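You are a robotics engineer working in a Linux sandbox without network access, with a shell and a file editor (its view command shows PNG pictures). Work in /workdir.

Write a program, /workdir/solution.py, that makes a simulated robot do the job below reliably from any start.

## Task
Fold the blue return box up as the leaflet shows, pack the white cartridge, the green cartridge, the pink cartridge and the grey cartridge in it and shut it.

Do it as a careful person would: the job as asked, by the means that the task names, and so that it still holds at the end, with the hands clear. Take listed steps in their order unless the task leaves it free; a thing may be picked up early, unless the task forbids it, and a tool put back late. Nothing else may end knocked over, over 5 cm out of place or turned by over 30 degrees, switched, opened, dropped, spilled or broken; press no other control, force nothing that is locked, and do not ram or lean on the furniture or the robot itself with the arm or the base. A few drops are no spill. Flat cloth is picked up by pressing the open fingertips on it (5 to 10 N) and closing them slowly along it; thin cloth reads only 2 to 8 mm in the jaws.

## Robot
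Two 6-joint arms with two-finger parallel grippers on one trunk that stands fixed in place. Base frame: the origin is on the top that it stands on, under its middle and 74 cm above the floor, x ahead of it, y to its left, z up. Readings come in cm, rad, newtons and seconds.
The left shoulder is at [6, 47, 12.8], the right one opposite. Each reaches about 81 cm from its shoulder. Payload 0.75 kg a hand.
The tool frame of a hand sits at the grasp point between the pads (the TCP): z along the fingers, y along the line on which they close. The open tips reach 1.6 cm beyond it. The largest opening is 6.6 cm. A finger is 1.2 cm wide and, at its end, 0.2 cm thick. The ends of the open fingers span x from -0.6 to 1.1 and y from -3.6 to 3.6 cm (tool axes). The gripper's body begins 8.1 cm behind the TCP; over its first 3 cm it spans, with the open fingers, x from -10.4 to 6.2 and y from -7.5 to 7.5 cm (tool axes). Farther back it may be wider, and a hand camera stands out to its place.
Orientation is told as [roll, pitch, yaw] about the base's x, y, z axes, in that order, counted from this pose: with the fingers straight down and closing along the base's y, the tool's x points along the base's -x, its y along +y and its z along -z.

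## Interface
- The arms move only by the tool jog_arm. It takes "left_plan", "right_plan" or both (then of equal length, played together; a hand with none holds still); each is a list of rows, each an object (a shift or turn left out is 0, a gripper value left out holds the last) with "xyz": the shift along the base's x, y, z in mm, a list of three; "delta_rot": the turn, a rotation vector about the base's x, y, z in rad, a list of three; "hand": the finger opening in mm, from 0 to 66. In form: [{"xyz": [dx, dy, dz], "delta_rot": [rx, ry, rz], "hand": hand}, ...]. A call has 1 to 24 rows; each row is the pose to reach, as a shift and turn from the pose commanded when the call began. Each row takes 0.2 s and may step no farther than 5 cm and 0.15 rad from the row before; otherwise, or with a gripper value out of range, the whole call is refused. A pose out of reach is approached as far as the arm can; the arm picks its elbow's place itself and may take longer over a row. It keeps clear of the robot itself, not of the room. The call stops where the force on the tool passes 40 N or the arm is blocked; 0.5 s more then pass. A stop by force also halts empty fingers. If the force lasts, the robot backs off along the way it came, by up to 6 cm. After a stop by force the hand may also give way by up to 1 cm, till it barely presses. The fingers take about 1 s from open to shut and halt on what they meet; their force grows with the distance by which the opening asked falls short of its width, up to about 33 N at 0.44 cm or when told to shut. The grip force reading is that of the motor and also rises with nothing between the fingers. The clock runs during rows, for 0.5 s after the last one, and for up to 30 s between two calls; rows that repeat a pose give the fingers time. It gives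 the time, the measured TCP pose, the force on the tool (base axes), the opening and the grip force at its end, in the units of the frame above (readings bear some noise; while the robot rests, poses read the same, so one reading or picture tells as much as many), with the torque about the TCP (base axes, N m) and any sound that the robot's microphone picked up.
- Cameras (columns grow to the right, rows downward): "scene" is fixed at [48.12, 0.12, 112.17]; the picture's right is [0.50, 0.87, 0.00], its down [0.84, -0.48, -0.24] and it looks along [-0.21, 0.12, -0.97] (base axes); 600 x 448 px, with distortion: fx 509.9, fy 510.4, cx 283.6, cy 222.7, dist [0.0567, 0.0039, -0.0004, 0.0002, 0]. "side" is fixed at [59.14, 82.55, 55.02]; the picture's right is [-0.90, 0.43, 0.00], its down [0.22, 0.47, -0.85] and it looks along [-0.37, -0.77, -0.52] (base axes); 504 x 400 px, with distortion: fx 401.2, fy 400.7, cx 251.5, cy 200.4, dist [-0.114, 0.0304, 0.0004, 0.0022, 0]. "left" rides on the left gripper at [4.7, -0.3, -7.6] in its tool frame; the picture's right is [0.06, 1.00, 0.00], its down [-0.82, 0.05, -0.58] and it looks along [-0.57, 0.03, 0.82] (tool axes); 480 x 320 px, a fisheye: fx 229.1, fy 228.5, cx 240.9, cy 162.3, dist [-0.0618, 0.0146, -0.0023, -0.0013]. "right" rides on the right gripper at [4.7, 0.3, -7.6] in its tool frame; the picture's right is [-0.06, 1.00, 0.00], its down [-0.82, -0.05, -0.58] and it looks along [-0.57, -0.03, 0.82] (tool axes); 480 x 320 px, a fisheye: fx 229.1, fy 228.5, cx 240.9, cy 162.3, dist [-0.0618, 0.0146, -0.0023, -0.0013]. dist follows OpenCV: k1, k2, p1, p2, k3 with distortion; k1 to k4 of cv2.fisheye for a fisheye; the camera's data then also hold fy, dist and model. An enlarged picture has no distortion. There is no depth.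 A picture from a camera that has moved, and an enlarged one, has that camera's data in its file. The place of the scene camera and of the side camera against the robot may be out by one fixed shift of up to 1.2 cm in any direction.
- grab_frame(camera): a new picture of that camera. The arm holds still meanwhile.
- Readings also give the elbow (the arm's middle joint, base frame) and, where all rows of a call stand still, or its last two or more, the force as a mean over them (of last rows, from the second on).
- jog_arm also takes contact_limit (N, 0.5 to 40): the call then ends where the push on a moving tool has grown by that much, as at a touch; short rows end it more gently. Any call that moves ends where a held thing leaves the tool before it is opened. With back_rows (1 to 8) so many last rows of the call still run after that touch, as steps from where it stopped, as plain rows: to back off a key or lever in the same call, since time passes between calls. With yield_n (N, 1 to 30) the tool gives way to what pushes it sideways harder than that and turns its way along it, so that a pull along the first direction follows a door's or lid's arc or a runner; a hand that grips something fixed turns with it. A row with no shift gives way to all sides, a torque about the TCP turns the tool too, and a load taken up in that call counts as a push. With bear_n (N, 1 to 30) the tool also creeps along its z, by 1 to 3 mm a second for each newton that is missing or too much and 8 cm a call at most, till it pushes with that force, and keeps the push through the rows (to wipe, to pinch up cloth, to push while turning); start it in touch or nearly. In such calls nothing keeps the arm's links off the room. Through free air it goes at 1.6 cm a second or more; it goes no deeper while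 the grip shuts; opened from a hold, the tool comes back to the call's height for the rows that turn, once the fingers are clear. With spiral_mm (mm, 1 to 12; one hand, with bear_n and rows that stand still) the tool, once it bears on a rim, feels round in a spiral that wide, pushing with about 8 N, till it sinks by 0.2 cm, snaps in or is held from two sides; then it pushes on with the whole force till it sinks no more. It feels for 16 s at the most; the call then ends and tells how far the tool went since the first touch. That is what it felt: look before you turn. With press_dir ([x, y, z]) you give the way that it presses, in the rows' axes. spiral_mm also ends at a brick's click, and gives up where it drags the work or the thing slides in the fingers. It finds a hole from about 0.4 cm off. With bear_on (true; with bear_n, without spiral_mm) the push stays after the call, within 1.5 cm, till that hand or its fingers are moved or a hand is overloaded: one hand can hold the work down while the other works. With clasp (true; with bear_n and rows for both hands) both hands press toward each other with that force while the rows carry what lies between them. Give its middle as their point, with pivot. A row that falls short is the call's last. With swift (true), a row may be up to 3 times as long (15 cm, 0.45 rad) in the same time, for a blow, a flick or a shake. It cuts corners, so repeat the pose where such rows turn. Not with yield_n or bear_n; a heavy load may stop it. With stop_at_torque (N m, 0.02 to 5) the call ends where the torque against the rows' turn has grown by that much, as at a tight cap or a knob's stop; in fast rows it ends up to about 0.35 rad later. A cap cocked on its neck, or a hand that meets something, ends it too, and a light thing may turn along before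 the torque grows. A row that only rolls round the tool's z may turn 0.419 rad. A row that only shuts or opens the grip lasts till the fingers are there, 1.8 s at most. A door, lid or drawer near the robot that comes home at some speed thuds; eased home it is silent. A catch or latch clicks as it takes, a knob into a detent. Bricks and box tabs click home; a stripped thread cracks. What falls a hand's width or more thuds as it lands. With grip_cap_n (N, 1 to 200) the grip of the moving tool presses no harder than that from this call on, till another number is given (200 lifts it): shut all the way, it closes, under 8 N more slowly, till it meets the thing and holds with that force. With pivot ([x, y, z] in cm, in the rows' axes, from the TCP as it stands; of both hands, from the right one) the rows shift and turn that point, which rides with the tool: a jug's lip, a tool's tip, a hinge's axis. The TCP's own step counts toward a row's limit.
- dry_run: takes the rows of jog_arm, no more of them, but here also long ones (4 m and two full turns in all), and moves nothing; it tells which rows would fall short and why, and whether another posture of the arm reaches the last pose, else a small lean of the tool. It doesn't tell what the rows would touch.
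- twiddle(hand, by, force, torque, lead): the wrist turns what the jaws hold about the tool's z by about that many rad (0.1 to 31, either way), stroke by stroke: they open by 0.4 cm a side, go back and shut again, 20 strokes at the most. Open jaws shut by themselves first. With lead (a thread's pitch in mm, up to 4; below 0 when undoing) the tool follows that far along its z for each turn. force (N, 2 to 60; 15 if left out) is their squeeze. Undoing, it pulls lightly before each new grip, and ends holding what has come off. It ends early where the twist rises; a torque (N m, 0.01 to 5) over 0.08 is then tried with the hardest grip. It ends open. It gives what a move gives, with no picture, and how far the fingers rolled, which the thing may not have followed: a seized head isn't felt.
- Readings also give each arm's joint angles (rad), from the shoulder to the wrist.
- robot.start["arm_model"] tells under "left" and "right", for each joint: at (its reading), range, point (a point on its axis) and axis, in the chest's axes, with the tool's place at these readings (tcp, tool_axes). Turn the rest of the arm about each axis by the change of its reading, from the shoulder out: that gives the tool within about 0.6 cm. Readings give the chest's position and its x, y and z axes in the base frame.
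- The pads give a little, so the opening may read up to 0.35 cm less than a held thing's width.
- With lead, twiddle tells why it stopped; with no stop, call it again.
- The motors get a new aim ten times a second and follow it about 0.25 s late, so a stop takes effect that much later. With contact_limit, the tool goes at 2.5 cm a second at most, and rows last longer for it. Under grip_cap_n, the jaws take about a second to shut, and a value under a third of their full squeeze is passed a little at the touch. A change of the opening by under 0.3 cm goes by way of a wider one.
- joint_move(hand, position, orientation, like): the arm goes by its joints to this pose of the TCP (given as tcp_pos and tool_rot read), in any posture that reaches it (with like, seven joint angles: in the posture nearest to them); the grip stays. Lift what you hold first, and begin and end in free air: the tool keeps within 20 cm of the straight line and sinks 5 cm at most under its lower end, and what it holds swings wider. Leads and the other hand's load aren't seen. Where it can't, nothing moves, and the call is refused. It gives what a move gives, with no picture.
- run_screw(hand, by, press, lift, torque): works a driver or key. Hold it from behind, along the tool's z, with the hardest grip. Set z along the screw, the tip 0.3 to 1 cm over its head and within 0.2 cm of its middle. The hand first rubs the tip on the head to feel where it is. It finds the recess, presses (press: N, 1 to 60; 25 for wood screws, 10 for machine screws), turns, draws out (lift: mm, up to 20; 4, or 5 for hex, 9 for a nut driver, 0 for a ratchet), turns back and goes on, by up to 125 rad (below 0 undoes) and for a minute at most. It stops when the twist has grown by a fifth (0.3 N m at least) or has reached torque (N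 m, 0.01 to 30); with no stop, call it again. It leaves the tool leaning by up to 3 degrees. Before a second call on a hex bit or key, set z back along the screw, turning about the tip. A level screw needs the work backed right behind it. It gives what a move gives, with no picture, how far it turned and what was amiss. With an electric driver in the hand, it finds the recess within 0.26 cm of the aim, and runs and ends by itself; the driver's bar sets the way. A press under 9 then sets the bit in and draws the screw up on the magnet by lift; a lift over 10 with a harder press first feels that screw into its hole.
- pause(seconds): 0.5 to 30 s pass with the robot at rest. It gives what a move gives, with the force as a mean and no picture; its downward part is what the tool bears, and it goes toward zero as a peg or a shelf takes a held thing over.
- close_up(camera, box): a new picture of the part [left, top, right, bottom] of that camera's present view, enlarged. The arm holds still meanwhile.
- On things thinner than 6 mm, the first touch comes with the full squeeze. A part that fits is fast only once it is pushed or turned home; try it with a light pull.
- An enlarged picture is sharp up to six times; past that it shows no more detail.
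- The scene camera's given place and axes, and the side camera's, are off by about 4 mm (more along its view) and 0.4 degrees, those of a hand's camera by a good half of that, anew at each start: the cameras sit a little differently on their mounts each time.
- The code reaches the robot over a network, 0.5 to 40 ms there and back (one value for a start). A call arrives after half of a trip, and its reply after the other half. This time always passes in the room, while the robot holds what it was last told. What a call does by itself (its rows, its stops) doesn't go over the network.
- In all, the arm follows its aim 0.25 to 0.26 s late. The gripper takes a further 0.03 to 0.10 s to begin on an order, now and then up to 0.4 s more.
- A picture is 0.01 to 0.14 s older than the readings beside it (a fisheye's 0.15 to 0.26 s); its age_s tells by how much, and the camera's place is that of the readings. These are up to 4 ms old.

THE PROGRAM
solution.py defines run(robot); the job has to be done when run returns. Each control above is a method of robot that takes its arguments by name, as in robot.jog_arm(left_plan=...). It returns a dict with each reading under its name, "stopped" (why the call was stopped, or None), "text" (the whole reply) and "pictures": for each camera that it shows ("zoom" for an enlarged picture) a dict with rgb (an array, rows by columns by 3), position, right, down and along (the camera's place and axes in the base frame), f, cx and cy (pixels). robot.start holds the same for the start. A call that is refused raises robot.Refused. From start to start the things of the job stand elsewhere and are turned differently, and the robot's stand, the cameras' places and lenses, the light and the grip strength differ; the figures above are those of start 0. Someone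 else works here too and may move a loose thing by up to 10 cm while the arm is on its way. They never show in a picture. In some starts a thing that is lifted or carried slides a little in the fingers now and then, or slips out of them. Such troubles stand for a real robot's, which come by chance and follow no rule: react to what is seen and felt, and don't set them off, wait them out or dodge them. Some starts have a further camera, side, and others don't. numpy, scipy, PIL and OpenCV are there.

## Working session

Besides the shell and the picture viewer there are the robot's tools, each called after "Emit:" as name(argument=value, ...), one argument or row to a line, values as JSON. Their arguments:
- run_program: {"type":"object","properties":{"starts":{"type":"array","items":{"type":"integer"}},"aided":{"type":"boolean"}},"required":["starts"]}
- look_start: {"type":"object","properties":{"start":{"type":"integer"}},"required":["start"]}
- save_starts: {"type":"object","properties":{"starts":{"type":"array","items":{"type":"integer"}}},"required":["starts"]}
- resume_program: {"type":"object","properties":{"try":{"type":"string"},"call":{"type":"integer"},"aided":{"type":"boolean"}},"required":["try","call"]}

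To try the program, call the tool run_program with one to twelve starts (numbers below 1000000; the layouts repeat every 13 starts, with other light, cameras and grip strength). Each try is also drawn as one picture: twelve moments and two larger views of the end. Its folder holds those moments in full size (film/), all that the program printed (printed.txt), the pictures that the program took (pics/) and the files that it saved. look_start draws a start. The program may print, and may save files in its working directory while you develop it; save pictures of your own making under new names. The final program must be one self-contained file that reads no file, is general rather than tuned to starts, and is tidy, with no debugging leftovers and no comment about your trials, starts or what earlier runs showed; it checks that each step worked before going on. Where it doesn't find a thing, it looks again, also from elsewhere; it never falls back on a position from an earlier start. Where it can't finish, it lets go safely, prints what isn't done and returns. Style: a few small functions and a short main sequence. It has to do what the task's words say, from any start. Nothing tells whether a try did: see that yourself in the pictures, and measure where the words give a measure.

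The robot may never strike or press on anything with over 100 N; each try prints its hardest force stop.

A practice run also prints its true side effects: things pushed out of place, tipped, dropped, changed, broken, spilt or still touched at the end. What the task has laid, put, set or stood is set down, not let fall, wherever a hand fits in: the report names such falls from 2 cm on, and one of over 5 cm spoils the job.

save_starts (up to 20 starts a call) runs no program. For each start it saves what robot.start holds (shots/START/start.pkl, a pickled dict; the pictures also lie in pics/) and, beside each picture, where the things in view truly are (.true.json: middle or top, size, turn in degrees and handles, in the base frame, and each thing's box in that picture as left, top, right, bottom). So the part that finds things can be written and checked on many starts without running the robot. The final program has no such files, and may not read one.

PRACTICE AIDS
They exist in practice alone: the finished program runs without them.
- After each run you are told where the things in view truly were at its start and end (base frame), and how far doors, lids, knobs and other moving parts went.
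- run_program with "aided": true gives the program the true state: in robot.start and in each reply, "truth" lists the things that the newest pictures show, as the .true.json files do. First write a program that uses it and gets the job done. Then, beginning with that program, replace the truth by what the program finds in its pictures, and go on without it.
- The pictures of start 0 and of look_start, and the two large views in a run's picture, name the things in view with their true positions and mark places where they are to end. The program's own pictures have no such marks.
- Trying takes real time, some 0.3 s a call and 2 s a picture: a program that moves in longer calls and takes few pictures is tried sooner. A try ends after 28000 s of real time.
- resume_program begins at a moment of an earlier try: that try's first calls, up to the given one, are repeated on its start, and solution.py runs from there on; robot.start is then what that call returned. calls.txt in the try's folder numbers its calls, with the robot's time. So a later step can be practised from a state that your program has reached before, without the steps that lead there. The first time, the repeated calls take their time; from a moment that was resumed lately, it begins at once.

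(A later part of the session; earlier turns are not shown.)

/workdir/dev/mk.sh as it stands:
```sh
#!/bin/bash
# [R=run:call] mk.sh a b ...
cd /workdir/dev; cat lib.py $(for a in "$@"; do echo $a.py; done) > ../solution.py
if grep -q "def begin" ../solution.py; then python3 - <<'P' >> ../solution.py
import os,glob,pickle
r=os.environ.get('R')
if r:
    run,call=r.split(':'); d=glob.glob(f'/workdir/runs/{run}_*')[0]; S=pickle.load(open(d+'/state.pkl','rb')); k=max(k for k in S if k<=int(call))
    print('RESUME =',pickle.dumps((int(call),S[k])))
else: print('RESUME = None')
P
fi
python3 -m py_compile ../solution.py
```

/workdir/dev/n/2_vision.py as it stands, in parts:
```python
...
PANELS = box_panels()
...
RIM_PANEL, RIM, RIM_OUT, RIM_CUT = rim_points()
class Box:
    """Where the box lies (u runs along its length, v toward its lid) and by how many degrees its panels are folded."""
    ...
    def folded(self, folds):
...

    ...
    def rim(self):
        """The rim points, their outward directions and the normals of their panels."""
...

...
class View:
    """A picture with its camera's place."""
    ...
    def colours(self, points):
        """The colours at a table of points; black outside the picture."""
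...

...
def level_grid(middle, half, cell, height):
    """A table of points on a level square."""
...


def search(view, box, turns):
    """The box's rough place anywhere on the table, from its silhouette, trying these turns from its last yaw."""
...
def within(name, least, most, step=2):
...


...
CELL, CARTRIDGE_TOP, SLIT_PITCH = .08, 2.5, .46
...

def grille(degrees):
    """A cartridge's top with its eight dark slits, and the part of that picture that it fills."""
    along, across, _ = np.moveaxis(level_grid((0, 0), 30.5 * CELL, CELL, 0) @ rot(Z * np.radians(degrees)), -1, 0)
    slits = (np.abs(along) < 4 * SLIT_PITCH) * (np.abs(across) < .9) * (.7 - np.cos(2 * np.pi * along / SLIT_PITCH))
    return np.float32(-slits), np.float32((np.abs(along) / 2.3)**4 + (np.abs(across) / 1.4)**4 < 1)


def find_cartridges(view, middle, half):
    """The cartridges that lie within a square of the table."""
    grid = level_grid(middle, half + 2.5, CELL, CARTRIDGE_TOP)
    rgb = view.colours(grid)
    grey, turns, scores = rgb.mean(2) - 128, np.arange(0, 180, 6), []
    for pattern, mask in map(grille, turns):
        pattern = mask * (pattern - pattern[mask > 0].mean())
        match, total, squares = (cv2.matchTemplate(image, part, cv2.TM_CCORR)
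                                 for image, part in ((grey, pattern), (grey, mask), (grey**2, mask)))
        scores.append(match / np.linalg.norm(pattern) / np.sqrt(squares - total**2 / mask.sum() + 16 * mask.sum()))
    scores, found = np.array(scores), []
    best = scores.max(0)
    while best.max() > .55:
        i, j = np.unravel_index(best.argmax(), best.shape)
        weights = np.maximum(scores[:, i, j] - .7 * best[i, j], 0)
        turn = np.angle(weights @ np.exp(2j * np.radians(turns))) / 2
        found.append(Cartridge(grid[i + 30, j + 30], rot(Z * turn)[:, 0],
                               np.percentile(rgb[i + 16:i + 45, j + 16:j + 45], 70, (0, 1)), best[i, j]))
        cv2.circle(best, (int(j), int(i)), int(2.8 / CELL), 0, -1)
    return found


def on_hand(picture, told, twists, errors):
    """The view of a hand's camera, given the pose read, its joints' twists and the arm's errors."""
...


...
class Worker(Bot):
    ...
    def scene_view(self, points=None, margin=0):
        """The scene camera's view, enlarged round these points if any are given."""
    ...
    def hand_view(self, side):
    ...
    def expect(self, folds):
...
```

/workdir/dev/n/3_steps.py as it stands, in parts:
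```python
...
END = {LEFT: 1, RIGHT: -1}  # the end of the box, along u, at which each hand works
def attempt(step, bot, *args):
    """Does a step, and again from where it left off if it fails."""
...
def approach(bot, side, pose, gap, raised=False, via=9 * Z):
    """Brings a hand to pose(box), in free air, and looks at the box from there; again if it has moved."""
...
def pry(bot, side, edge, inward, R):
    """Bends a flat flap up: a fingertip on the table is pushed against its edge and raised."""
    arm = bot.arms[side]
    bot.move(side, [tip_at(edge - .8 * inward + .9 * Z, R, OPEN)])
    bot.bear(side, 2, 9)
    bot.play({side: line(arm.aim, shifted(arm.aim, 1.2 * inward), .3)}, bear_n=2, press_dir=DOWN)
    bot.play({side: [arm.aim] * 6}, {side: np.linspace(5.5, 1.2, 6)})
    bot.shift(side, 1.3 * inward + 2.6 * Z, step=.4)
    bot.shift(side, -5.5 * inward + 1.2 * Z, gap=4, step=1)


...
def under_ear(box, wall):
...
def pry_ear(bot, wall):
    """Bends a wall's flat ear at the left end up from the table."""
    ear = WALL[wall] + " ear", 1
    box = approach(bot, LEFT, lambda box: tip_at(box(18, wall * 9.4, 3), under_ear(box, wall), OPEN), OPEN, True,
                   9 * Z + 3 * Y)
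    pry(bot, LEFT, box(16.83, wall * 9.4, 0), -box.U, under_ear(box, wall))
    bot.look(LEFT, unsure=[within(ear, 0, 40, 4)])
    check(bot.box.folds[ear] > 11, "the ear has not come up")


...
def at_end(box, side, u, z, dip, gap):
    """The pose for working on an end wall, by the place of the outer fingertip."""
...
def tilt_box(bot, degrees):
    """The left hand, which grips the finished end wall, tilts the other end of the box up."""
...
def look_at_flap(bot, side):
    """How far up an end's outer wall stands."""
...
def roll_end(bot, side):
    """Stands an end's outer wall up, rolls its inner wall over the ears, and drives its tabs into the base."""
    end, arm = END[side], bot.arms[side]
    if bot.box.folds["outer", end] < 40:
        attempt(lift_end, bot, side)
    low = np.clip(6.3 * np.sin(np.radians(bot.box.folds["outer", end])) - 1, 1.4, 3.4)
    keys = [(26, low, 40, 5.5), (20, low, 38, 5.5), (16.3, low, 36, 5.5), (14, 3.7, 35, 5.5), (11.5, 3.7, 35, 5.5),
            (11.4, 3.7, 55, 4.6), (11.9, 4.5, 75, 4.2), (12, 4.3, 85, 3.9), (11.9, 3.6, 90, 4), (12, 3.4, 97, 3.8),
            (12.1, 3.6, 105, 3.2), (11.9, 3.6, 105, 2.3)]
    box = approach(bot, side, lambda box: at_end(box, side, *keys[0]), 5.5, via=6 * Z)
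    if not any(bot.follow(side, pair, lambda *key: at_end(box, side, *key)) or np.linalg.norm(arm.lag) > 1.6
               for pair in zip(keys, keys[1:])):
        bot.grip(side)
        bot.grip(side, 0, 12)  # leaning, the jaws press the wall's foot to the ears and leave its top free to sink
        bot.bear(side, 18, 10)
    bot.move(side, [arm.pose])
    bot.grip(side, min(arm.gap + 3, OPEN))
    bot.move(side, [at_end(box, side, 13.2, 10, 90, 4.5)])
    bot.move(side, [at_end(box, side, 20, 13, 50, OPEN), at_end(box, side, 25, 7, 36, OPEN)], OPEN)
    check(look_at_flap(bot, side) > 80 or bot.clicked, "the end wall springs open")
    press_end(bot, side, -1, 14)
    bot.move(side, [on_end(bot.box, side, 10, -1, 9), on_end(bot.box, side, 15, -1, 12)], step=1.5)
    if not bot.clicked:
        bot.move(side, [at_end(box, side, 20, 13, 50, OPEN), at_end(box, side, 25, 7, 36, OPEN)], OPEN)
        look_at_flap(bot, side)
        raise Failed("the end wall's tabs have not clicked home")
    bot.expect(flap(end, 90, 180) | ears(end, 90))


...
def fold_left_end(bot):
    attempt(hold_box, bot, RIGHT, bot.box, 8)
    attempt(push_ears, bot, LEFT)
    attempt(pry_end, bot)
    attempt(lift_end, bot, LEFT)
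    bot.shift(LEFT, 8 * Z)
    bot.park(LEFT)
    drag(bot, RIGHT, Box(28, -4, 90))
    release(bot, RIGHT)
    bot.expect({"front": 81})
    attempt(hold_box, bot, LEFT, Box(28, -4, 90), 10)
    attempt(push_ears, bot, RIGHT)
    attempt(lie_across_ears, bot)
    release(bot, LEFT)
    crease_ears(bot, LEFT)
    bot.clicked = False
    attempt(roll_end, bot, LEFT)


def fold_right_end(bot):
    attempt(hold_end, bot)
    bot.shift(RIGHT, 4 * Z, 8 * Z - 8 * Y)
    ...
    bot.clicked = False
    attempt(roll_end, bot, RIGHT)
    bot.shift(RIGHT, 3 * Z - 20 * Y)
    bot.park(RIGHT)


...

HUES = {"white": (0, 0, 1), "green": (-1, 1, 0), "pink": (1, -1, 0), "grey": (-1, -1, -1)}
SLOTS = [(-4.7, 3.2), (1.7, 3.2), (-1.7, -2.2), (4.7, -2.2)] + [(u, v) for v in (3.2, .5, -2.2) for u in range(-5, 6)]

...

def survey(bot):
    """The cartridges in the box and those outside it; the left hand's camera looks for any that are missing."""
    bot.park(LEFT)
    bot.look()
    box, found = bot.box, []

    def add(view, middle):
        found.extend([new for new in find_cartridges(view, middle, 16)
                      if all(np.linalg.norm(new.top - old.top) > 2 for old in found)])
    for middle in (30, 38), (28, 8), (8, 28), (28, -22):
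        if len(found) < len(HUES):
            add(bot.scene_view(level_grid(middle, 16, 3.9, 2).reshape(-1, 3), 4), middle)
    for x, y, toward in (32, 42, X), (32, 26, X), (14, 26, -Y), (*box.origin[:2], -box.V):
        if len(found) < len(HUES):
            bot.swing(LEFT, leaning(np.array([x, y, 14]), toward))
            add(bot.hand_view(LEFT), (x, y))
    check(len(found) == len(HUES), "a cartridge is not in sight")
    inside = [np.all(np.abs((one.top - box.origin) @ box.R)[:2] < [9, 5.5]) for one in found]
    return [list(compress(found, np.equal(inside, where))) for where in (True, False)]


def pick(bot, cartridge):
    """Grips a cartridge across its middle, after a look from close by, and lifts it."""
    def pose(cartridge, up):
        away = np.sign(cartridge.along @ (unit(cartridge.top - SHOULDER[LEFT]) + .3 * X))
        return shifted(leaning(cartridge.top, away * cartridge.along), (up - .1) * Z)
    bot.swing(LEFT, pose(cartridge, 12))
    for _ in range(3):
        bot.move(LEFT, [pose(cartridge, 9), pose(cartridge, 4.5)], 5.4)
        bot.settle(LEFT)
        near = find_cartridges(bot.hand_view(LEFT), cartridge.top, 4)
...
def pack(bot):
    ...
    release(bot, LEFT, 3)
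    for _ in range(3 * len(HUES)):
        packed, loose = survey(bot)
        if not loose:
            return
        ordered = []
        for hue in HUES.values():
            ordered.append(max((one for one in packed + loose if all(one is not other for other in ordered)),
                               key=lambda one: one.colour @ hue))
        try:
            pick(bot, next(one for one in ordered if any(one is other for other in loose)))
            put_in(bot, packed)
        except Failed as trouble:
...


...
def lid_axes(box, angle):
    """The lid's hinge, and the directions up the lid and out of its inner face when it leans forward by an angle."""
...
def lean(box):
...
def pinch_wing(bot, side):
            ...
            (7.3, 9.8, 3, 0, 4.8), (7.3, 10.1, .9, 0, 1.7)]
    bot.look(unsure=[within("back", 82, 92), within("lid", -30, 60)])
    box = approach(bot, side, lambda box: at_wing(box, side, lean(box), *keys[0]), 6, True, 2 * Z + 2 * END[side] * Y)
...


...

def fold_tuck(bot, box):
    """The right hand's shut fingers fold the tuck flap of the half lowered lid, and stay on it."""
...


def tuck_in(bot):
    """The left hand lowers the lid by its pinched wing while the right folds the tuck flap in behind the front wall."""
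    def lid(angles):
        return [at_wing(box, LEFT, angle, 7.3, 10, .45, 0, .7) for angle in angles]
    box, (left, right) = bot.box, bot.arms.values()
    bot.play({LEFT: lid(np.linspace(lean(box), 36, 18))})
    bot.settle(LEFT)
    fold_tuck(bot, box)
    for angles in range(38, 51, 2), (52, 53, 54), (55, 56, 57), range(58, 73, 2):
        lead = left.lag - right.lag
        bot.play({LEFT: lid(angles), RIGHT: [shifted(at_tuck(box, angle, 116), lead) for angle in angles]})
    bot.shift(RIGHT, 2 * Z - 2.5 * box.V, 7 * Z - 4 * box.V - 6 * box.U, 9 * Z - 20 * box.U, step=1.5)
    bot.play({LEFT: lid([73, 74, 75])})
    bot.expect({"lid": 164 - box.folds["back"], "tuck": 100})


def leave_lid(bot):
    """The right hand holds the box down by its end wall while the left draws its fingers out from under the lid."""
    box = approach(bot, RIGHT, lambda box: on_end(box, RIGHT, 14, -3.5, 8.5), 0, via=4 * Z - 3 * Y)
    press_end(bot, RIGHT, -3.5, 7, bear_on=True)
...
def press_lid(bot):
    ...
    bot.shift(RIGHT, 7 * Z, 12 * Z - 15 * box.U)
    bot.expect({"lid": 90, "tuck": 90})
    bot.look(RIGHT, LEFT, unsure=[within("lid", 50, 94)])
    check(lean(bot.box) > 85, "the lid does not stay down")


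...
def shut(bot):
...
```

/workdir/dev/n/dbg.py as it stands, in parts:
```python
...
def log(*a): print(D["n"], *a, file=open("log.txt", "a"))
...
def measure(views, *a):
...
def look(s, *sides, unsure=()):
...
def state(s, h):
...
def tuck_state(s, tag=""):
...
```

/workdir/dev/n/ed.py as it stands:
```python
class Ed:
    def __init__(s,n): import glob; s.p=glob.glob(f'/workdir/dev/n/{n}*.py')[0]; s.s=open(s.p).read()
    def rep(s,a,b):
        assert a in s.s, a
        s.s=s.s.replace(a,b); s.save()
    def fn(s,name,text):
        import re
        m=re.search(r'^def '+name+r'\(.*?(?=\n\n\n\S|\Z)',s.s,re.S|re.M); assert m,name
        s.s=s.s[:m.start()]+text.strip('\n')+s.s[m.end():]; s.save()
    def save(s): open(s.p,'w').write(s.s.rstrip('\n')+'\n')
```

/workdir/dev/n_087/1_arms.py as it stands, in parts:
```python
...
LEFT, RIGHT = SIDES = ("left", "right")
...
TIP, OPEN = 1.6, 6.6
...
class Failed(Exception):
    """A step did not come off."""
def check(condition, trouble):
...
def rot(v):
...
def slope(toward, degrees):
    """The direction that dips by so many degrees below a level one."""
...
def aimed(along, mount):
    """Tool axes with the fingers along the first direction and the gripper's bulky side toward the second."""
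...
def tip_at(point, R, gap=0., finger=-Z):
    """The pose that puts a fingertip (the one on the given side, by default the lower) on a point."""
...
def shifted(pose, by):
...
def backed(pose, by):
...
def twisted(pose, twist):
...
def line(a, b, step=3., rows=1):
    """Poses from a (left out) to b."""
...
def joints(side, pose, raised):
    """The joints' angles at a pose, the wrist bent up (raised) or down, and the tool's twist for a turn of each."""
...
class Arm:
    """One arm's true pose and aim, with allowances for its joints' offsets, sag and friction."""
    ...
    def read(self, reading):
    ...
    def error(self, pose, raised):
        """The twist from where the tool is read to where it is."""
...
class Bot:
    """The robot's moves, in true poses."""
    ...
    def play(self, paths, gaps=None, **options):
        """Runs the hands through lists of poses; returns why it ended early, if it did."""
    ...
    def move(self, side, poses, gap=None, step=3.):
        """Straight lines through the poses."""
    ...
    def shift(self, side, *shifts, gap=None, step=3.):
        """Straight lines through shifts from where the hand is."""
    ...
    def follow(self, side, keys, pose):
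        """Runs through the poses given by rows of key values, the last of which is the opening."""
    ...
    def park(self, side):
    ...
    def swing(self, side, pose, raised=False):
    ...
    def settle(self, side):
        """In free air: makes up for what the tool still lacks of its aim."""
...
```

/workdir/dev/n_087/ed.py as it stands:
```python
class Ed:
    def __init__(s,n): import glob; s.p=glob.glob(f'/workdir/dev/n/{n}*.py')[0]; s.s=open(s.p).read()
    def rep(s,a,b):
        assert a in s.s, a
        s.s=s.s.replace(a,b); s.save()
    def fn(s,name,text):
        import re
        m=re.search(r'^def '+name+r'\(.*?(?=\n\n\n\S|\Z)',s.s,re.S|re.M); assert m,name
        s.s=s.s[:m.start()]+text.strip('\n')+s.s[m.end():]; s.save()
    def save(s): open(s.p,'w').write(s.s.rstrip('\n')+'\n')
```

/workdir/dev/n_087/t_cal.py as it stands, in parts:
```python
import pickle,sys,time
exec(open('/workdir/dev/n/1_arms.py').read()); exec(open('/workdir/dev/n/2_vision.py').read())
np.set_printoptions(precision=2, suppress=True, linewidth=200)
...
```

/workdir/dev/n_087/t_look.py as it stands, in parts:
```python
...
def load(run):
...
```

View /workdir/view/a.png

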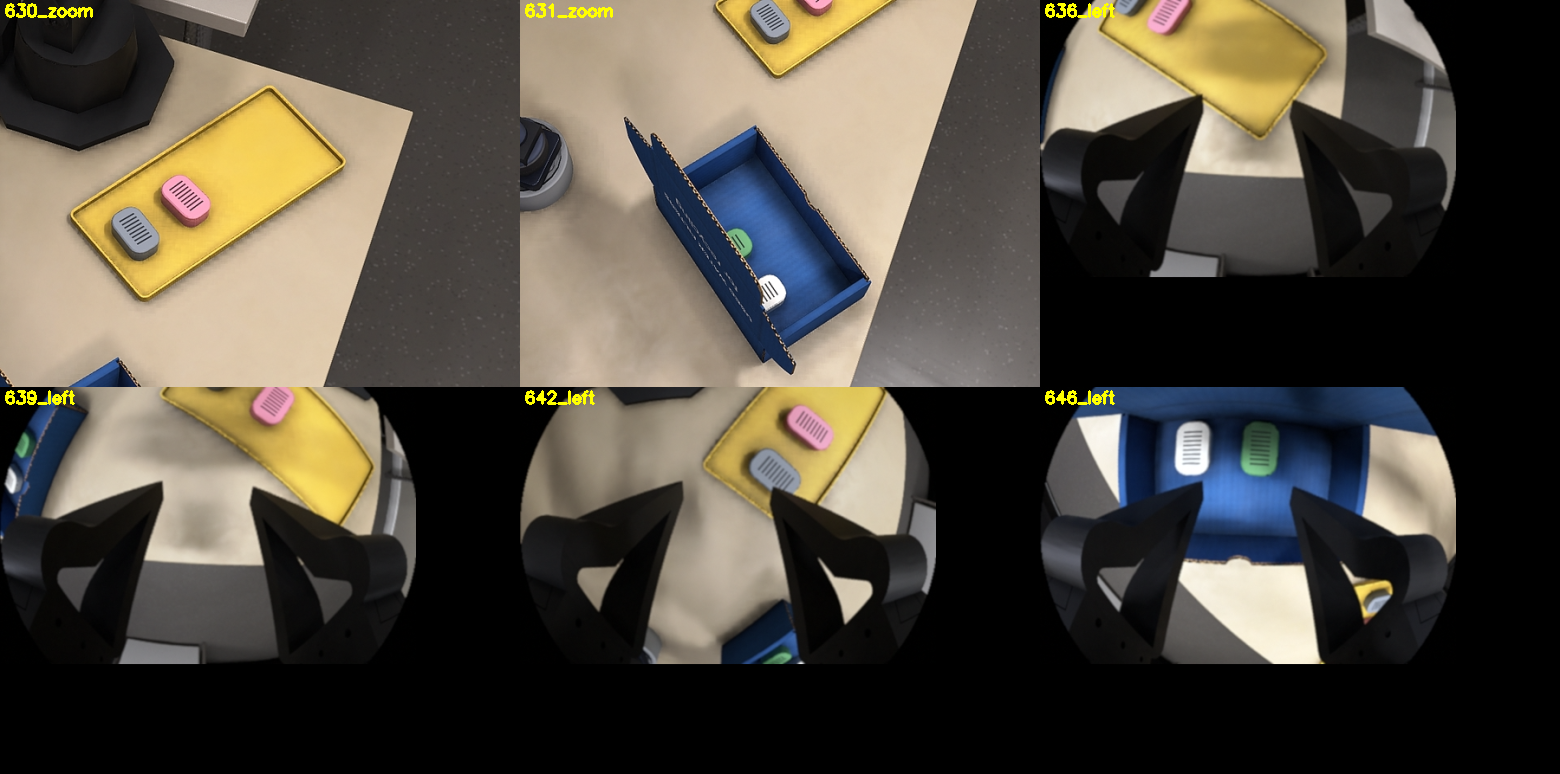

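```bash
cd /workdir/dev/n; cat > t_car.py <<'E'
import sys; A=sys.argv[1:]; sys.argv=['x']
exec(open('/workdir/dev/n/t_look.py').read().split("if __name__")[0])
import json
run=A[0]; S=pickle.load(open(f'/workdir/runs/{run}/state.pkl','rb')); st=S[max(S)]
def pic(n):
    p=json.load(open(f'/workdir/runs/{run}/pics/{n}.json')); p['rgb']=cv2.imread(f'/workdir/runs/{run}/pics/{n}.png')[...,::-1]; return p
p=pic('646_left'); print({k:v for k,v in p.items() if k!='rgb'})
print(st['more'], st['arms'][LEFT]['errors'])
for n,m in (('630_zoom',(30,38)),('631_zoom',(28,8)),('632_zoom',(8,28)),('633_zoom',(28,-22))):
    v=View(pic(n)); v=View(v.picture,(v.eye+st['more']['scene_rise']*Z,v.axes))
    print(n,[(c.top[:2],round(float(c.score),2)) for c in find_cartridges(v,m,16)])
def leaning(point, along): return point + .6 * along, aimed(slope(-along, 73), along)
box=Box(*st['box'][0])
for n,(x,y,t) in zip(('636_left','639_left','642_left','646_left'),((32,42,X),(32,26,X),(14,26,-Y),(*box.origin[:2],-box.V))):
    a=Arm.__new__(Arm); vars(a).update(st['arms'][LEFT]); pose=leaning(np.array([x,y,14]),t); told=twisted(pose,-a.error(pose,False))
    v=on_hand(pic(n),told,joints(LEFT,told,False)[1],a.errors)
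    print(n,[(c.top[:2],round(float(c.score),2)) for c in find_cartridges(v,(x,y),16)])
E
python3 t_car.py 089_start20; tail -3 /workdir/runs/089_start20/printed.txt
```

```text
{'position': [27.21, -1.62, 20.99], 'right': [-0.8214, 0.5697, 0.0238], 'down': [0.5356, 0.7565, 0.3753], 'along': [0.1958, 0.3211, -0.9266], 'f': 229.1, 'cx': 240.9, 'cy': 162.3, 'fy': 228.5, 'dist': [-0.0618, 0.0146, -0.0023, -0.0013], 'model': 'fisheye', 'age_s': 0.24}
{'clicked': True, 'short': False, 'scene_rise': np.float64(0.46522821002142006)} [-0.01 -0.01  0.    0.05 -0.01  0.01 -1.01 -0.61  0.1  -0.21  0.16  0.2   0.   -0.    0.  ]
630_zoom [(array([18.62, 27.26]), 0.93), (array([22.22, 32.86]), 0.93)]
631_zoom []
632_zoom [(array([18.62, 27.26]), 0.94), (array([22.22, 32.86]), 0.93)]
633_zoom []
636_left []
639_left [(array([22.78, 32.86]), 0.57)]
642_left [(array([22.38, 33.02]), 0.89)]
646_left [(array([29.44, -6.38]), 0.68)]
Stopped: a cartridge is not in sight. Not done: packing, the lid's wings, shutting the lid.
calls 604
```

```bash
cd /workdir/dev/n; grep -o "^[0-9]* \| L=[0-9/-]*" /workdir/runs/089_start20/log.txt | awk '/L=/{if($0!=l)printf "%s%s; ", n,$0; l=$0;next}{n=$0}'; echo; cat >> t_car.py <<'E'
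import re
src=open('2_vision.py').read()
exec(re.search(r'def find_cartridges.*?return found',src,re.S)[0].replace('.55','.3'))
for h in (1.5,2,2.5,3,3.5):
    CARTRIDGE_TOP=h; print(h,[(c.top[:2],round(float(c.score),2)) for c in find_cartridges(v,(x,y),10)][:5])
CARTRIDGE_TOP=2.5
g=v.colours(level_grid((27,-4),8,CELL,2.5)); cv2.imwrite('/workdir/view/a.png',cv2.resize(g[...,::-1],None,fx=3,fy=3))
E
python3 t_car.py 089_start20 | tail -5; ./lg.sh 089_start20 380 510 | grep ">>\|L=" | cut -c1-150
```

```text
101  L=1; 134  L=2; 293  L=2/-0; 377  L=0/-1; 391  L=0; 403  L=0/-1; 406  L=0; 469  L=-1; 500  L=-0; 510  L=-0/-1; 
1.5 [(array([29.6 , -6.62]), 0.6), (array([ 32.56, -10.78]), 0.33), (array([22.72,  4.66]), 0.32), (array([32.88, -2.94]), 0.31), (array([29.04,  6.18]), 0.31)]
2 [(array([29.6 , -6.54]), 0.65), (array([ 32.48, -10.54]), 0.33), (array([22.8 ,  4.58]), 0.33), (array([32.8 , -2.86]), 0.31), (array([24.  , -2.54]), 0.31)]
2.5 [(array([29.44, -6.38]), 0.68), (array([ 32.32, -10.3 ]), 0.33), (array([22.88,  4.42]), 0.32), (array([24.08, -2.54]), 0.31), (array([32.72, -2.86]), 0.31)]
3 [(array([29.36, -6.3 ]), 0.63), (array([ 32.16, -10.06]), 0.34), (array([22.96,  4.34]), 0.32), (array([32.56, -2.86]), 0.31)]
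3.5 [(array([29.36, -6.22]), 0.51), (array([32.08, -9.82]), 0.34), (array([23.04,  4.18]), 0.32), (array([32.48, -2.86]), 0.31), (array([20.24, -2.46]), 0.3)]
388 >> fold_right_end[] t 472
388 >> hold_end[] t 472
399 >> drag['left', '.'] t 485
403 >> tilt_box[-1] t 490
404 >> crease_ears['right'] t 492
446 >> roll_end['right'] t 554
446 >> lift_end['right'] t 554
461 >> tilt_box[4] t 569
463 >> tilt_box[-1] t 572
466 >> look_at_flap['right'] t 582
469 look r [27.3 3.8 90.9] L=-1 o-=40 t-=18/24 i-=19/1
497 >> look_at_flap['right'] t 626
500 look r [27.3 3.7 90.6] L=-0 o-=90 t-=89/78 i-=90
500 >> press_end['right', -1, 14] t 627
509 >> pack[] t 652
509 >> drag['left', '.'] t 652[ WARN:0@3.487] global loadsave.cpp:1063 imwrite_ Unsupported depth image for selected encoder is fallbacked to CV_8U.
```

View /workdir/view/a.png

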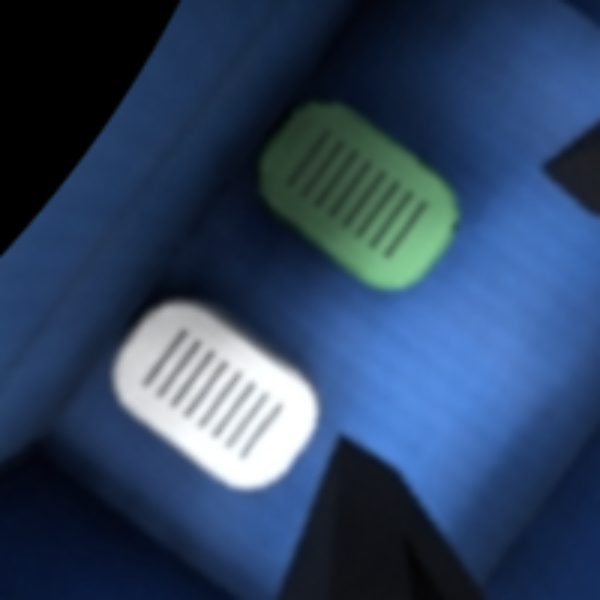

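```bash
cd /workdir/dev/n; cat > t_car2.py <<'E'
import sys; sys.argv=['x']
exec(open('/workdir/dev/n/t_look.py').read().split("if __name__")[0])
import json,os,re
from multiprocessing import Pool
cv2.setNumThreads(1)
def peaks(view, middle, half, mode):
    grid = level_grid(middle, half + 2.5, CELL, CARTRIDGE_TOP); rgb = view.colours(grid)
    grey = rgb.mean(2) - 128; floor=16
    if mode:
        grey = rgb.mean(2); grey = grey / (cv2.GaussianBlur(grey,(0,0),mode[0]/CELL)+10)*100-90; floor=mode[1]
    scores=[]
    for pattern, mask in map(grille, np.arange(0,180,6)):
        if mode: pattern=pattern-cv2.GaussianBlur(pattern,(0,0),mode[0]/CELL)
        if mode and mode[2]: mask=cv2.erode(mask,np.ones((mode[2],mode[2])))
        pattern = mask * (pattern - pattern[mask > 0].mean())
        match, total, squares = (cv2.matchTemplate(image, part, cv2.TM_CCORR) for image, part in ((grey, pattern), (grey, mask), (grey**2, mask)))
        scores.append(match / np.linalg.norm(pattern) / np.sqrt(squares - total**2 / mask.sum() + floor * mask.sum()))
    best=np.array(scores).max(0); out=[]
    for _ in range(5):
        i, j = np.unravel_index(best.argmax(), best.shape); out.append(round(float(best[i,j]),2)); cv2.circle(best, (int(j), int(i)), int(2.8 / CELL), 0, -1)
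    return out
def job(f):
    p=json.load(open(f[:-3]+'json')); p['rgb']=cv2.imread(f)[...,::-1]; v=View(p); c=v.eye-v.axes[:,2]*(v.eye[2]-2.5)/v.axes[2,2]
    return f.split('/')[3][4:]+' '+os.path.basename(f)[:-4],[peaks(v,c,12,m) for m in (None,(.2,4,0),(.3,4,0),(.2,4,5))]
F=[]
for r in ('089_start20','089_start16','089_start25','087_start13','080_start5','080_start1'):
    fs=sorted(glob.glob(f'/workdir/runs/{r}/pics/*_left.png')+glob.glob(f'/workdir/runs/{r}/pics/*_zoom.png')); L=open(f'/workdir/runs/{r}/log.txt').read()
    n=[int(x) for x in re.findall(r'(\d+) >> survey',L)]; print(r,n,len(fs))
    sel=[f for f in fs if n[0]*1.08<int(os.path.basename(f).split('_')[0])<n[-1]*1.09+8]
    F+=sel[::max(1,len(sel)//7)]
for name,res in Pool(8).map(job,F): print(name,*[' '.join(f'{x*100:2.0f}' for x in r) for r in res],sep=' | ')
E
nproc; time python3 t_car2.py
```

```text
2
089_start20 [516, 539, 578] 133
089_start16 [534, 559, 587, 599, 623, 645] 168
089_start25 [506, 533, 561, 574, 603, 631] 178
087_start13 [497, 525, 550, 577, 604] 143
080_start5 [483, 510, 537, 548, 560, 568, 576, 587, 599, 611, 619, 630] 140
080_start1 [514, 543, 570, 595, 629] 147
start20 560_zoom | 34 31 31 31 31 | 24 24 22 22 22 | 23 23 22 21 20 | 30 27 25 25 25
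start20 571_left | 91 75 39 36 33 | 88 81 47 34 34 | 87 81 43 33 31 | 89 81 53 39 38
start20 589_zoom | 32 30 28 28 28 | 48 29 29 28 23 | 44 26 26 25 22 | 51 33 33 31 26
start20 592_zoom | 32 28 25 25 25 | 28 22 19 18 18 | 25 25 18 17 14 | 32 26 25 20 20
start20 599_left | 48 34 33 32 32 | 48 33 26 24 24 | 43 27 24 24 22 | 55 36 29 28 27
start20 610_left | 68 37 30 30 29 | 80 59 39 31 27 | 80 53 35 28 25 | 81 69 45 36 30
start20 629_zoom | 32 30 28 28 28 | 48 29 29 28 27 | 44 26 26 26 25 | 51 33 33 31 31
start20 632_zoom | 32 28 25 25 25 | 28 22 19 18 18 | 26 25 18 17 14 | 32 26 25 20 20
start16 579_zoom | 36 32 31 31 30 | 31 29 29 24 23 | 28 28 26 22 22 | 34 32 31 30 26
start16 600_left | 33 31 30 30 30 | 32 27 21 21 21 | 28 25 20 19 19 | 35 29 24 24 24
start16 612_zoom | 36 34 32 29 29 | 33 30 29 28 26 | 30 28 26 25 23 | 35 32 31 31 30
start16 639_zoom | 61 36 34 32 29 | 81 32 29 28 28 | 78 29 28 26 25 | 85 35 32 32 31
start16 651_zoom | 61 35 34 32 29 | 81 32 29 28 27 | 78 29 28 26 24 | 85 35 32 32 31
start16 664_left | 58 50 32 32 31 | 66 57 38 35 28 | 66 57 31 31 24 | 67 58 40 38 30
start16 678_zoom | 91 61 36 35 32 | 88 81 31 30 29 | 88 78 29 28 26 | 89 85 34 32 32
start16 699_zoom | 94 93 64 35 34 | 94 91 78 30 29 | 93 90 76 28 26 | 94 91 82 32 32
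start16 710_left | 55 33 31 30 30 | 47 30 30 26 26 | 48 27 27 25 24 | 50 33 33 30 29
start25 549_zoom | 35 31 31 31 30 | 32 28 28 27 27 | 28 28 27 26 26 | 34 30 30 29 29
start25 562_left | 70 46 38 32 30 | 77 62 31 29 28 | 77 58 29 27 26 | 77 66 34 32 30
start25 584_zoom | 35 33 33 30 28 | 55 24 24 24 23 | 51 24 23 23 22 | 60 26 26 26 26
start25 611_zoom | 79 35 35 34 31 | 93 56 25 25 25 | 93 51 24 24 24 | 93 61 27 27 27
start25 624_zoom | 79 35 35 34 31 | 93 56 25 25 25 | 93 51 24 24 24 | 93 61 28 28 27
start25 642_left | 82 55 33 32 32 | 86 82 28 27 23 | 85 81 25 24 22 | 86 83 32 30 26
start25 657_zoom | 34 31 26 26 26 | 20 20 20 19 18 | 20 20 19 19 19 | 26 24 23 22 22
start25 684_zoom | 26 26 26 26 25 |  9  9  9  9  9 | 12 12 12 12 12 | 11 11 11 11 11
start13 542_zoom | 32 32 31 31 30 | 29 29 29 28 27 | 29 28 28 28 27 | 31 31 31 31 30
start13 559_left | 89 56 36 31 30 | 92 69 58 31 30 | 92 67 53 30 27 | 92 73 64 35 32
start13 580_zoom | 34 29 26 25 25 | 35 29 29 28 28 | 33 28 28 27 27 | 38 31 31 31 31
start13 595_zoom | 34 32 31 31 29 | 32 29 29 28 28 | 30 28 28 26 26 | 35 32 32 31 31
start13 614_left | 84 63 34 31 31 | 88 71 32 31 29 | 88 69 31 30 27 | 89 80 37 36 32
start13 634_zoom | 68 34 31 29 26 | 76 34 30 29 29 | 74 33 28 28 27 | 86 37 32 32 32
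start13 649_zoom | 59 32 31 31 30 | 77 38 31 29 29 | 74 34 29 29 28 | 80 45 34 32 32
start13 664_zoom | 91 88 34 32 32 | 92 89 30 28 27 | 92 88 29 29 27 | 93 89 33 32 32
start5 528_zoom | 35 35 34 34 33 | 29 28 26 25 25 | 27 26 24 23 23 | 32 31 28 27 26
start5 564_zoom | 41 34 31 31 30 | 29 28 28 28 27 | 27 27 25 24 23 | 32 31 30 30 30
start5 593_zoom | 26 26 26 26 26 | 26 24 23 23 22 | 24 24 22 21 19 | 31 26 26 25 25
start5 615_zoom | 41 34 31 30 30 | 58 29 28 27 27 | 54 27 26 24 24 | 61 32 32 30 30
start5 630_left | 79 31 30 28 27 | 88 44 26 25 25 | 88 40 25 24 23 | 88 47 30 28 27
start5 645_zoom | 41 34 31 30 30 | 59 29 28 27 27 | 55 27 27 24 24 | 62 33 32 30 30
start5 668_zoom | 26 26 26 26 26 | 26 24 23 23 22 | 24 23 22 21 19 | 30 26 26 25 25
start5 687_zoom | 41 34 31 30 30 | 59 29 28 28 27 | 56 27 26 25 25 | 62 32 32 31 30
start1 559_zoom | 35 34 34 33 32 | 31 27 26 25 24 | 28 25 24 23 23 | 35 29 28 27 27
start1 569_zoom | 35 33 32 31 30 | 28 27 26 25 25 | 25 24 23 22 22 | 30 30 28 28 28
start1 586_zoom | 35 34 32 32 32 | 33 33 26 24 24 | 29 29 25 24 23 | 36 35 28 26 26
start1 605_left | 56 56 35 30 30 | 85 60 44 28 28 | 84 55 39 26 25 | 86 71 55 32 31
start1 626_zoom | 32 25 25 25 25 | 26 25 23 23 23 | 23 22 22 21 21 | 29 28 26 25 25
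start1 639_zoom | 34 33 33 33 32 | 50 28 28 25 24 | 49 27 25 23 22 | 58 32 32 31 28
start1 661_left | 60 30 30 27 26 | 82 29 29 26 26 | 80 28 27 25 23 | 84 33 32 29 28
start1 685_zoom | 95 88 35 34 34 | 92 90 27 26 25 | 92 89 25 23 23 | 93 90 30 28 28
real	0m20.475s
user	0m37.931s
sys	0m1.894s
```

```bash
cd /workdir/dev/n; cat > t_lid.py <<'E'
import sys; A=sys.argv[1:]; sys.argv=['x']
exec(open('/workdir/dev/n/t_look.py').read().split("if __name__")[0])
from multiprocessing import Pool
def job(r):
    out=[]; tl=0
    for L in load(r):
        place,folds=L['truth']; tl=folds.get('lid',tl)
        if L['step'].startswith(('pinch_wing','press_lid')) and (L['unsure'] or len(L['views'])>1 and L['step'][1]=='i'):
            b=Box(*L['before'][0],L['before'][1]|{'back':90,'front':90})
            press=L['step'][1]=='r'
            if not press: b=b.folded({'lid':0})
            m=measure(L['views'],b,[within('lid',50,94) if press else within('lid',-30,60)])
            out.append(f"{L['step'][:5]}{L['step'][12:13]}{len(L['views'])} {m.folds['back']:.0f}+{m.folds['lid']:.0f}/{folds.get('back',0):.0f}+{tl:.0f}")
    return r,out
for r,out in Pool(2).map(job,A): print(r,' | '.join(out))
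E
time python3 t_lid.py 087_start13 087_start21 087_start15 087_start24 089_start16 089_start17 089_start18 089_start24 089_start25
```

```text
087_start13 pinchr1 88+3/91+-1 | pinchr2 88+2/91+-1 | pinchl1 88+2/90+-0 | pinchl2 88+2/90+-0 | press3 89+90/0+78
087_start21 pinchr1 90+0/91+-1 | pinchr2 88+1/91+-1 | pinchl1 88+1/89+-1 | pinchl2 88+0/89+-1 | press3 90+89/0+76
087_start15 pinchr1 89+-1/91+-3 | pinchr2 90+-2/91+-3 | pinchl1 87+0/89+-3 | pinchl2 88+-1/89+-3
087_start24 pinchr1 96+-19/90+-10 | pinchr2 96+-17/90+-10 | pinchl1 95+-16/89+-10 | pinchl2 91+-12/89+-10
089_start16 pinchr1 93+-2/91+-1 | pinchr2 89+2/91+-1 | pinchl1 88+3/90+-1 | pinchl2 88+2/90+-1 | press3 90+90/0+76
089_start17 pinchr1 92+-2/91+-1 | pinchr2 91+-1/91+-1 | pinchl1 93+-3/90+-1 | pinchl2 90+-0/90+-1
089_start18 pinchr1 87+-0/88+-0 | pinchr2 87+0/88+-0 | pinchl1 85+0/86+-1 | pinchl2 85+0/86+-1 | press3 91+87/0+77 | press3 91+88/0+92 | press3 91+87/0+92
089_start24 pinchr1 88+2/91+-1 | pinchr2 89+1/91+-1 | pinchl1 91+1/91+1 | pinchl2 91+1/91+1 | press3 92+87/0+78
089_start25 pinchr1 87+3/91+-1 | pinchr2 88+2/91+-1 | pinchl1 85+4/89+-0 | pinchl2 88+0/89+-0 | press3 90+88/0+76 | press3 90+88/0+91 | press3 90+88/0+91
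real	0m55.103s
user	1m47.404s
sys	0m1.516s
```

```bash
cd /workdir/dev/n; cp -r /workdir/dev/n /workdir/dev/n_089; python3 - <<'E'
from ed import Ed
e=Ed('3_')
e.rep('''    bot.shift(side, 1.3 * inward + 2.6 * Z, step=.4)
    bot.shift(side, -5.5 * inward + 1.2 * Z, gap=4, step=1)
''','''    bot.shift(side, 1.3 * inward + 2.6 * Z, step=.4)
''')
e.rep('''                   9 * Z + 3 * Y)
    pry(bot, LEFT, box(16.83, wall * 9.4, 0), -box.U, under_ear(box, wall))
''','''                   6 * Z + 6 * Y)
    pry(bot, LEFT, box(16.83, wall * 9.4, 0), -box.U, under_ear(box, wall))
    bot.shift(LEFT, 5.5 * box.U + 1.2 * Z, gap=4, step=1)
''')
import re
m=re.search(r'^def pry_end.*?\n\n\n',e.s,re.S|re.M); e.s=e.s.replace(m[0],''); e.save()
e.fn('lift_end','''
def raise_flap(bot, side, start):
    """From under its edge, lifts an end's flap against the ears, so that it springs back only halfway."""
    box = bot.box
    arc = [(10.8 + 8.2 * np.cos(angle), .15 + 8.2 * np.sin(angle), 36) for angle in np.radians([30, 55, 75, 92])]
    for keys in [start, (19, 1, 40), *arc], [arc[-1], (13, 8.6, 36), (21, 9, 36), (27, 7, 36)]:
        bot.follow(side, [(*key, OPEN) for key in keys], lambda *key: at_end(box, side, *key))
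    check(look_at_flap(bot, side) > 24, "the end flap does not stay up")


def pry_end(bot):
    """Pries the flat flap at the left end off the table, and raises it."""
    box, arm = approach(bot, LEFT, lambda box: at_end(box, LEFT, 25, 3, 33, OPEN), OPEN), bot.arms[LEFT]
    pry(bot, LEFT, box(24.05, 0, 0), -box.U, at_end(box, LEFT, 0, 0, 33, 0)[1])
    bot.play({LEFT: line(arm.aim, at_end(box, LEFT, 21.3, 2.4, 33, OPEN), rows=7)}, {LEFT: np.linspace(2, OPEN, 7)})
    raise_flap(bot, LEFT, (21.3, 2.4, 33))


def lift_end(bot, side):
    """Reaches under an end's flap and raises it; at the right end, the box is tilted to let the finger in."""
    box = approach(bot, side, lambda box: at_end(box, side, 27, 4, 40, OPEN), OPEN, via=3 * Z)
    edge = box.rim()[0][RIM_PANEL == list(PANELS).index(("inner", END[side])), 2].max()
    entry = np.clip(edge - 3, .8, 3.2)
    bot.move(side, [at_end(box, side, 25.5, entry, 40, OPEN)])
    bot.settle(side)
    if side == RIGHT:
        tilt_box(bot, 4)
    bot.move(side, [at_end(box, side, 22, min(entry, 1.6), 40, OPEN)], step=.9)
    if side == RIGHT:
        tilt_box(bot, -1)
    raise_flap(bot, side, (22, min(entry, 1.6), 40))
''')
e.rep('''    attempt(lift_end, bot, LEFT)
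    bot.shift(LEFT, 8 * Z)''','''    bot.shift(LEFT, 8 * Z)''')
e.rep('''    keys = [(26, low, 40, 5.5), (20, low, 38, 5.5), (16.3, low, 36, 5.5), (14, 3.7, 35, 5.5), (11.5, 3.7, 35, 5.5),
            (11.4, 3.7, 55, 4.6), (11.9, 4.5, 75, 4.2), (12, 4.3, 85, 3.9), (11.9, 3.6, 90, 4), (12, 3.4, 97, 3.8),
            (12.1, 3.6, 105, 3.2), (11.9, 3.6, 105, 2.3)]
''','''    keys = [(26, low, 40, 5.5), (20, low, 38, 5.5), (16.3, low + .5, 36, 5.5), (14, 4.9, 35, 5.5), (12.6, 4.7, 35, 5.5),
            (11.5, 3.9, 35, 5.5), (11.4, 3.7, 55, 4.6), (11.9, 4.5, 75, 4.2), (12, 4.3, 85, 3.9), (11.9, 3.6, 90, 4),
            (12, 3.4, 97, 3.8), (12.1, 3.6, 105, 3.2), (11.9, 3.6, 105, 2.3)]
''')
e.rep('''    attempt(roll_end, bot, RIGHT)
    bot.shift(RIGHT, 3 * Z - 20 * Y)''','''    attempt(roll_end, bot, RIGHT)
    bot.expect({"front": 90, "back": 90})
    bot.shift(RIGHT, 3 * Z - 20 * Y)''')
# packing
e.rep('''HUES = {"white": (0, 0, 1), "green": (-1, 1, 0), "pink": (1, -1, 0), "grey": (-1, -1, -1)}
''','''CARTRIDGES = 4
''')
e.fn('survey','''
def survey(bot):
    """The cartridges in the box and those outside it; the left hand's camera looks for any that are missing."""
    bot.park(LEFT)
    bot.look()
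    box, found = bot.box, []

    def add(view, middle):
        seen = sorted(found + find_cartridges(view, middle, 16), key=lambda one: -one.score)
        found[:] = [one for k, one in enumerate(seen)
                    if all(np.linalg.norm(one.top - other.top) > 2.6 for other in seen[:k])][:CARTRIDGES]
    for middle in (30, 38), (28, 8), (8, 28), (28, -22):
        if len(found) < CARTRIDGES:
            add(bot.scene_view(level_grid(middle, 16, 3.9, 2).reshape(-1, 3), 4), middle)
    for x, y, toward in (*box(0, -1, 0)[:2], -box.V), (32, 26, X), (32, 42, X), (14, 26, -Y):
        if len(found) < CARTRIDGES:
            bot.swing(LEFT, leaning(np.array([x, y, 14]), toward))
            add(bot.hand_view(LEFT), (x, y))
    check(len(found) == CARTRIDGES, "a cartridge is not in sight")
    inside = [np.all(np.abs((one.top - box.origin) @ box.R)[:2] < [9, 5.5]) for one in found]
    return [list(compress(found, np.equal(inside, where))) for where in (True, False)]


def next_in_turn(loose):
    """White, green, pink, grey: of those that are left, the first."""
    green_to_pink = sorted(loose, key=lambda one: (one.colour[0] - one.colour[1]) / one.colour.sum())
    if len(loose) == CARTRIDGES:
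        return max(green_to_pink[1:-1], key=lambda one: one.colour.sum())
    return green_to_pink[0 if len(loose) == 3 else -1]
''')
e.rep('''    for _ in range(3 * len(HUES)):
        packed, loose = survey(bot)
        if not loose:
            return
        ordered = []
        for hue in HUES.values():
            ordered.append(max((one for one in packed + loose if all(one is not other for other in ordered)),
                               key=lambda one: one.colour @ hue))
        try:
            pick(bot, next(one for one in ordered if any(one is other for other in loose)))
''','''    for _ in range(3 * CARTRIDGES):
        packed, loose = attempt(survey, bot)
        if not loose:
            return
        try:
            pick(bot, next_in_turn(loose))
''')
e.rep('within("back", 82, 92), within("lid", -30, 60)','within("back", 86, 92), within("lid", -30, 60)')
# tuck
e.fn('at_tuck','''
def at_tuck(box, fold, radius=4.6):
    """The pose in which the right hand's shut fingers push the tuck flap to a fold."""
    hinge, S, N = lid_axes(box, lean(box))
    crease, c, s = hinge + 6 * box.U + 13 * S, np.cos(np.radians(fold)), np.sin(np.radians(fold))
    point = crease + radius * (c * S + s * N) + .85 * (s * S - c * N)
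    return tip_at(point, aimed(.45 * box.U + .45 * box.V - .77 * Z, -box.V))
''')
e.fn('fold_tuck','''
def turn_lid(bot, angle, with_tuck=False):
    """The left hand turns the lid by its pinched wing; the right may go along on the tuck flap, above the front wall."""
    box, (left, right) = bot.box, bot.arms.values()
    hinge, tip = lid_axes(box, 0)[0], backed(right.pose, -TIP)[0]
    steps = np.linspace(0, angle - lean(box), 2 + int(abs(angle - lean(box)) / 2))[1:]
    turns = rot(np.outer(np.radians(steps), box.U))
    paths = {LEFT: [(hinge + turn @ (left.aim[0] - hinge), turn @ left.aim[1]) for turn in turns]}
    if with_tuck:
        paths[RIGHT] = [shifted(right.aim, np.maximum(hinge + turn @ (tip - hinge), [-99, -99, 7.9]) - tip) for turn in turns]
    bot.play(paths)
    bot.expect({"lid": angle + 90 - box.folds["back"]})


def look_at_tuck(bot):
    lid = int(bot.box.folds["lid"])
    bot.look(LEFT, RIGHT, unsure=[[{"lid": lid + more, "tuck": fold} for more in range(-8, 13, 4) for fold in range(-10, 131, 10)]])
    return bot.box.folds["tuck"]


def push_tuck(bot):
    """Arms and lid give way, so the right hand pushes on till the flap is seen to be folded enough to go in."""
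    for _ in range(4):
        fold = look_at_tuck(bot)
        check(fold > 45, "the fingers have missed the tuck flap")
        if fold > 109:
            return
        bot.shift(RIGHT, at_tuck(bot.box, 118)[0] - at_tuck(bot.box, fold)[0], step=.4)
    raise Failed("the tuck flap does not fold")
''')
e.fn('tuck_in','''
def tuck_in(bot):
    """The left hand lowers the lid while the right folds the tuck flap in behind the front wall."""
    turn_lid(bot, 36)
    bot.settle(LEFT)
    bot.swing(RIGHT, shifted(at_tuck(bot.box, -35), 5 * Z - 10 * bot.box.U))
    start, box = look_at_tuck(bot) - 35, bot.box
    bot.move(RIGHT, [at_tuck(box, start, 8), at_tuck(box, start)], 0)
    bot.settle(RIGHT)
    bot.play({RIGHT: [at_tuck(box, fold) for fold in np.arange(start, 135, 4)]})
    try:
        for angle in 54, 73:
            push_tuck(bot)
            turn_lid(bot, angle, with_tuck=True)
    finally:
        bot.shift(RIGHT, 2 * Z - 2.5 * box.V, 7 * Z - 4 * box.V - 6 * box.U, 9 * Z - 20 * box.U, step=1.5)
    turn_lid(bot, 76)
    check(look_at_tuck(bot) > 88 and lean(bot.box) > 69, "the tuck flap has not gone in")
''')
e.rep('''    tuck_in(bot)
    leave_lid(bot)''','''    attempt(tuck_in, bot)
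    leave_lid(bot)''')
e.rep('''    bot.expect({"lid": 90, "tuck": 90})''','''    bot.expect({"back": 90, "lid": 90, "tuck": 90})''')
e.rep('check(lean(bot.box) > 85,','check(lean(bot.box) > 84,')
v=Ed('2_')
v.rep('''def grille(degrees):
    """A cartridge's top with its eight dark slits, and the part of that picture that it fills."""''','''def smoothed(image):
    return cv2.GaussianBlur(image, (0, 0), .2 / CELL)


def grille(degrees):
    """A cartridge's top with its eight dark slits, and the part of that picture that it fills."""''')
v.rep('''    return np.float32(-slits), np.float32((np.abs(along) / 2.3)**4 + (np.abs(across) / 1.4)**4 < 1)''',
'''    return np.float32(smoothed(slits) - slits), np.float32((along / 2.1)**4 + (across / 1.2)**4 < 1)''')
v.rep('''    grey, turns, scores = rgb.mean(2) - 128, np.arange(0, 180, 6), []''','''    grey, turns, scores = 100 * rgb.mean(2) / (smoothed(rgb.mean(2)) + 10) - 90, np.arange(0, 180, 6), []''')
v.rep('16 * mask.sum()','4 * mask.sum()')
d=Ed('dbg')
d.s+='''
_ts = Bot.try_swing
def ts_(s, h, pose, raised=False):
    r = _ts(s, h, pose, raised)
    if r and s.arms[h].raised != raised: log("   BRANCH", h, joints(h, pose, raised)[0])
    return r
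Bot.try_swing = ts_
_play2 = Bot.play
def play2(s, paths, *a, **k):
    was = {h: s.arms[h].raised for h in paths}
    r = _play2(s, paths, *a, **k)
    for h in paths:
        q = np.array([joints(h, p, was[h])[0] for p in paths[h]])
        if s.arms[h].raised != was[h] or np.abs(q[:, [3, 5]]).max() > 2.95 or np.abs(q[:, 4]).min() < .12:
            log("   JOINT", h, was[h], s.arms[h].raised, np.abs(q[:, [3, 5]]).max(0), np.abs(q[:, 4]).min().round(2))
    return r
Bot.play = play2
'''
d.save()
E
python3 t_car.py 089_start20 2>&1 | sed -n 3,10p
R=089_start17:741 ./mk.sh "$(cat <<'E'
shut(bot)
tuck_state(bot)
E
)"
```

```text
{'clicked': True, 'short': False, 'scene_rise': np.float64(0.46522821002142006)} [-0.01 -0.01  0.    0.05 -0.01  0.01 -1.01 -0.61  0.1  -0.21  0.16  0.2   0.   -0.    0.  ]
630_zoom [(array([18.62, 27.26]), 0.92), (array([22.22, 32.86]), 0.91)]
631_zoom []
632_zoom [(array([18.62, 27.26]), 0.92), (array([22.22, 32.86]), 0.91)]
633_zoom []
636_left [(array([23.26, 32.54]), 0.69)]
639_left [(array([22.7, 32.7]), 0.75)]
642_left [(array([22.38, 33.02]), 0.91), (array([18.78, 27.42]), 0.79)]
```

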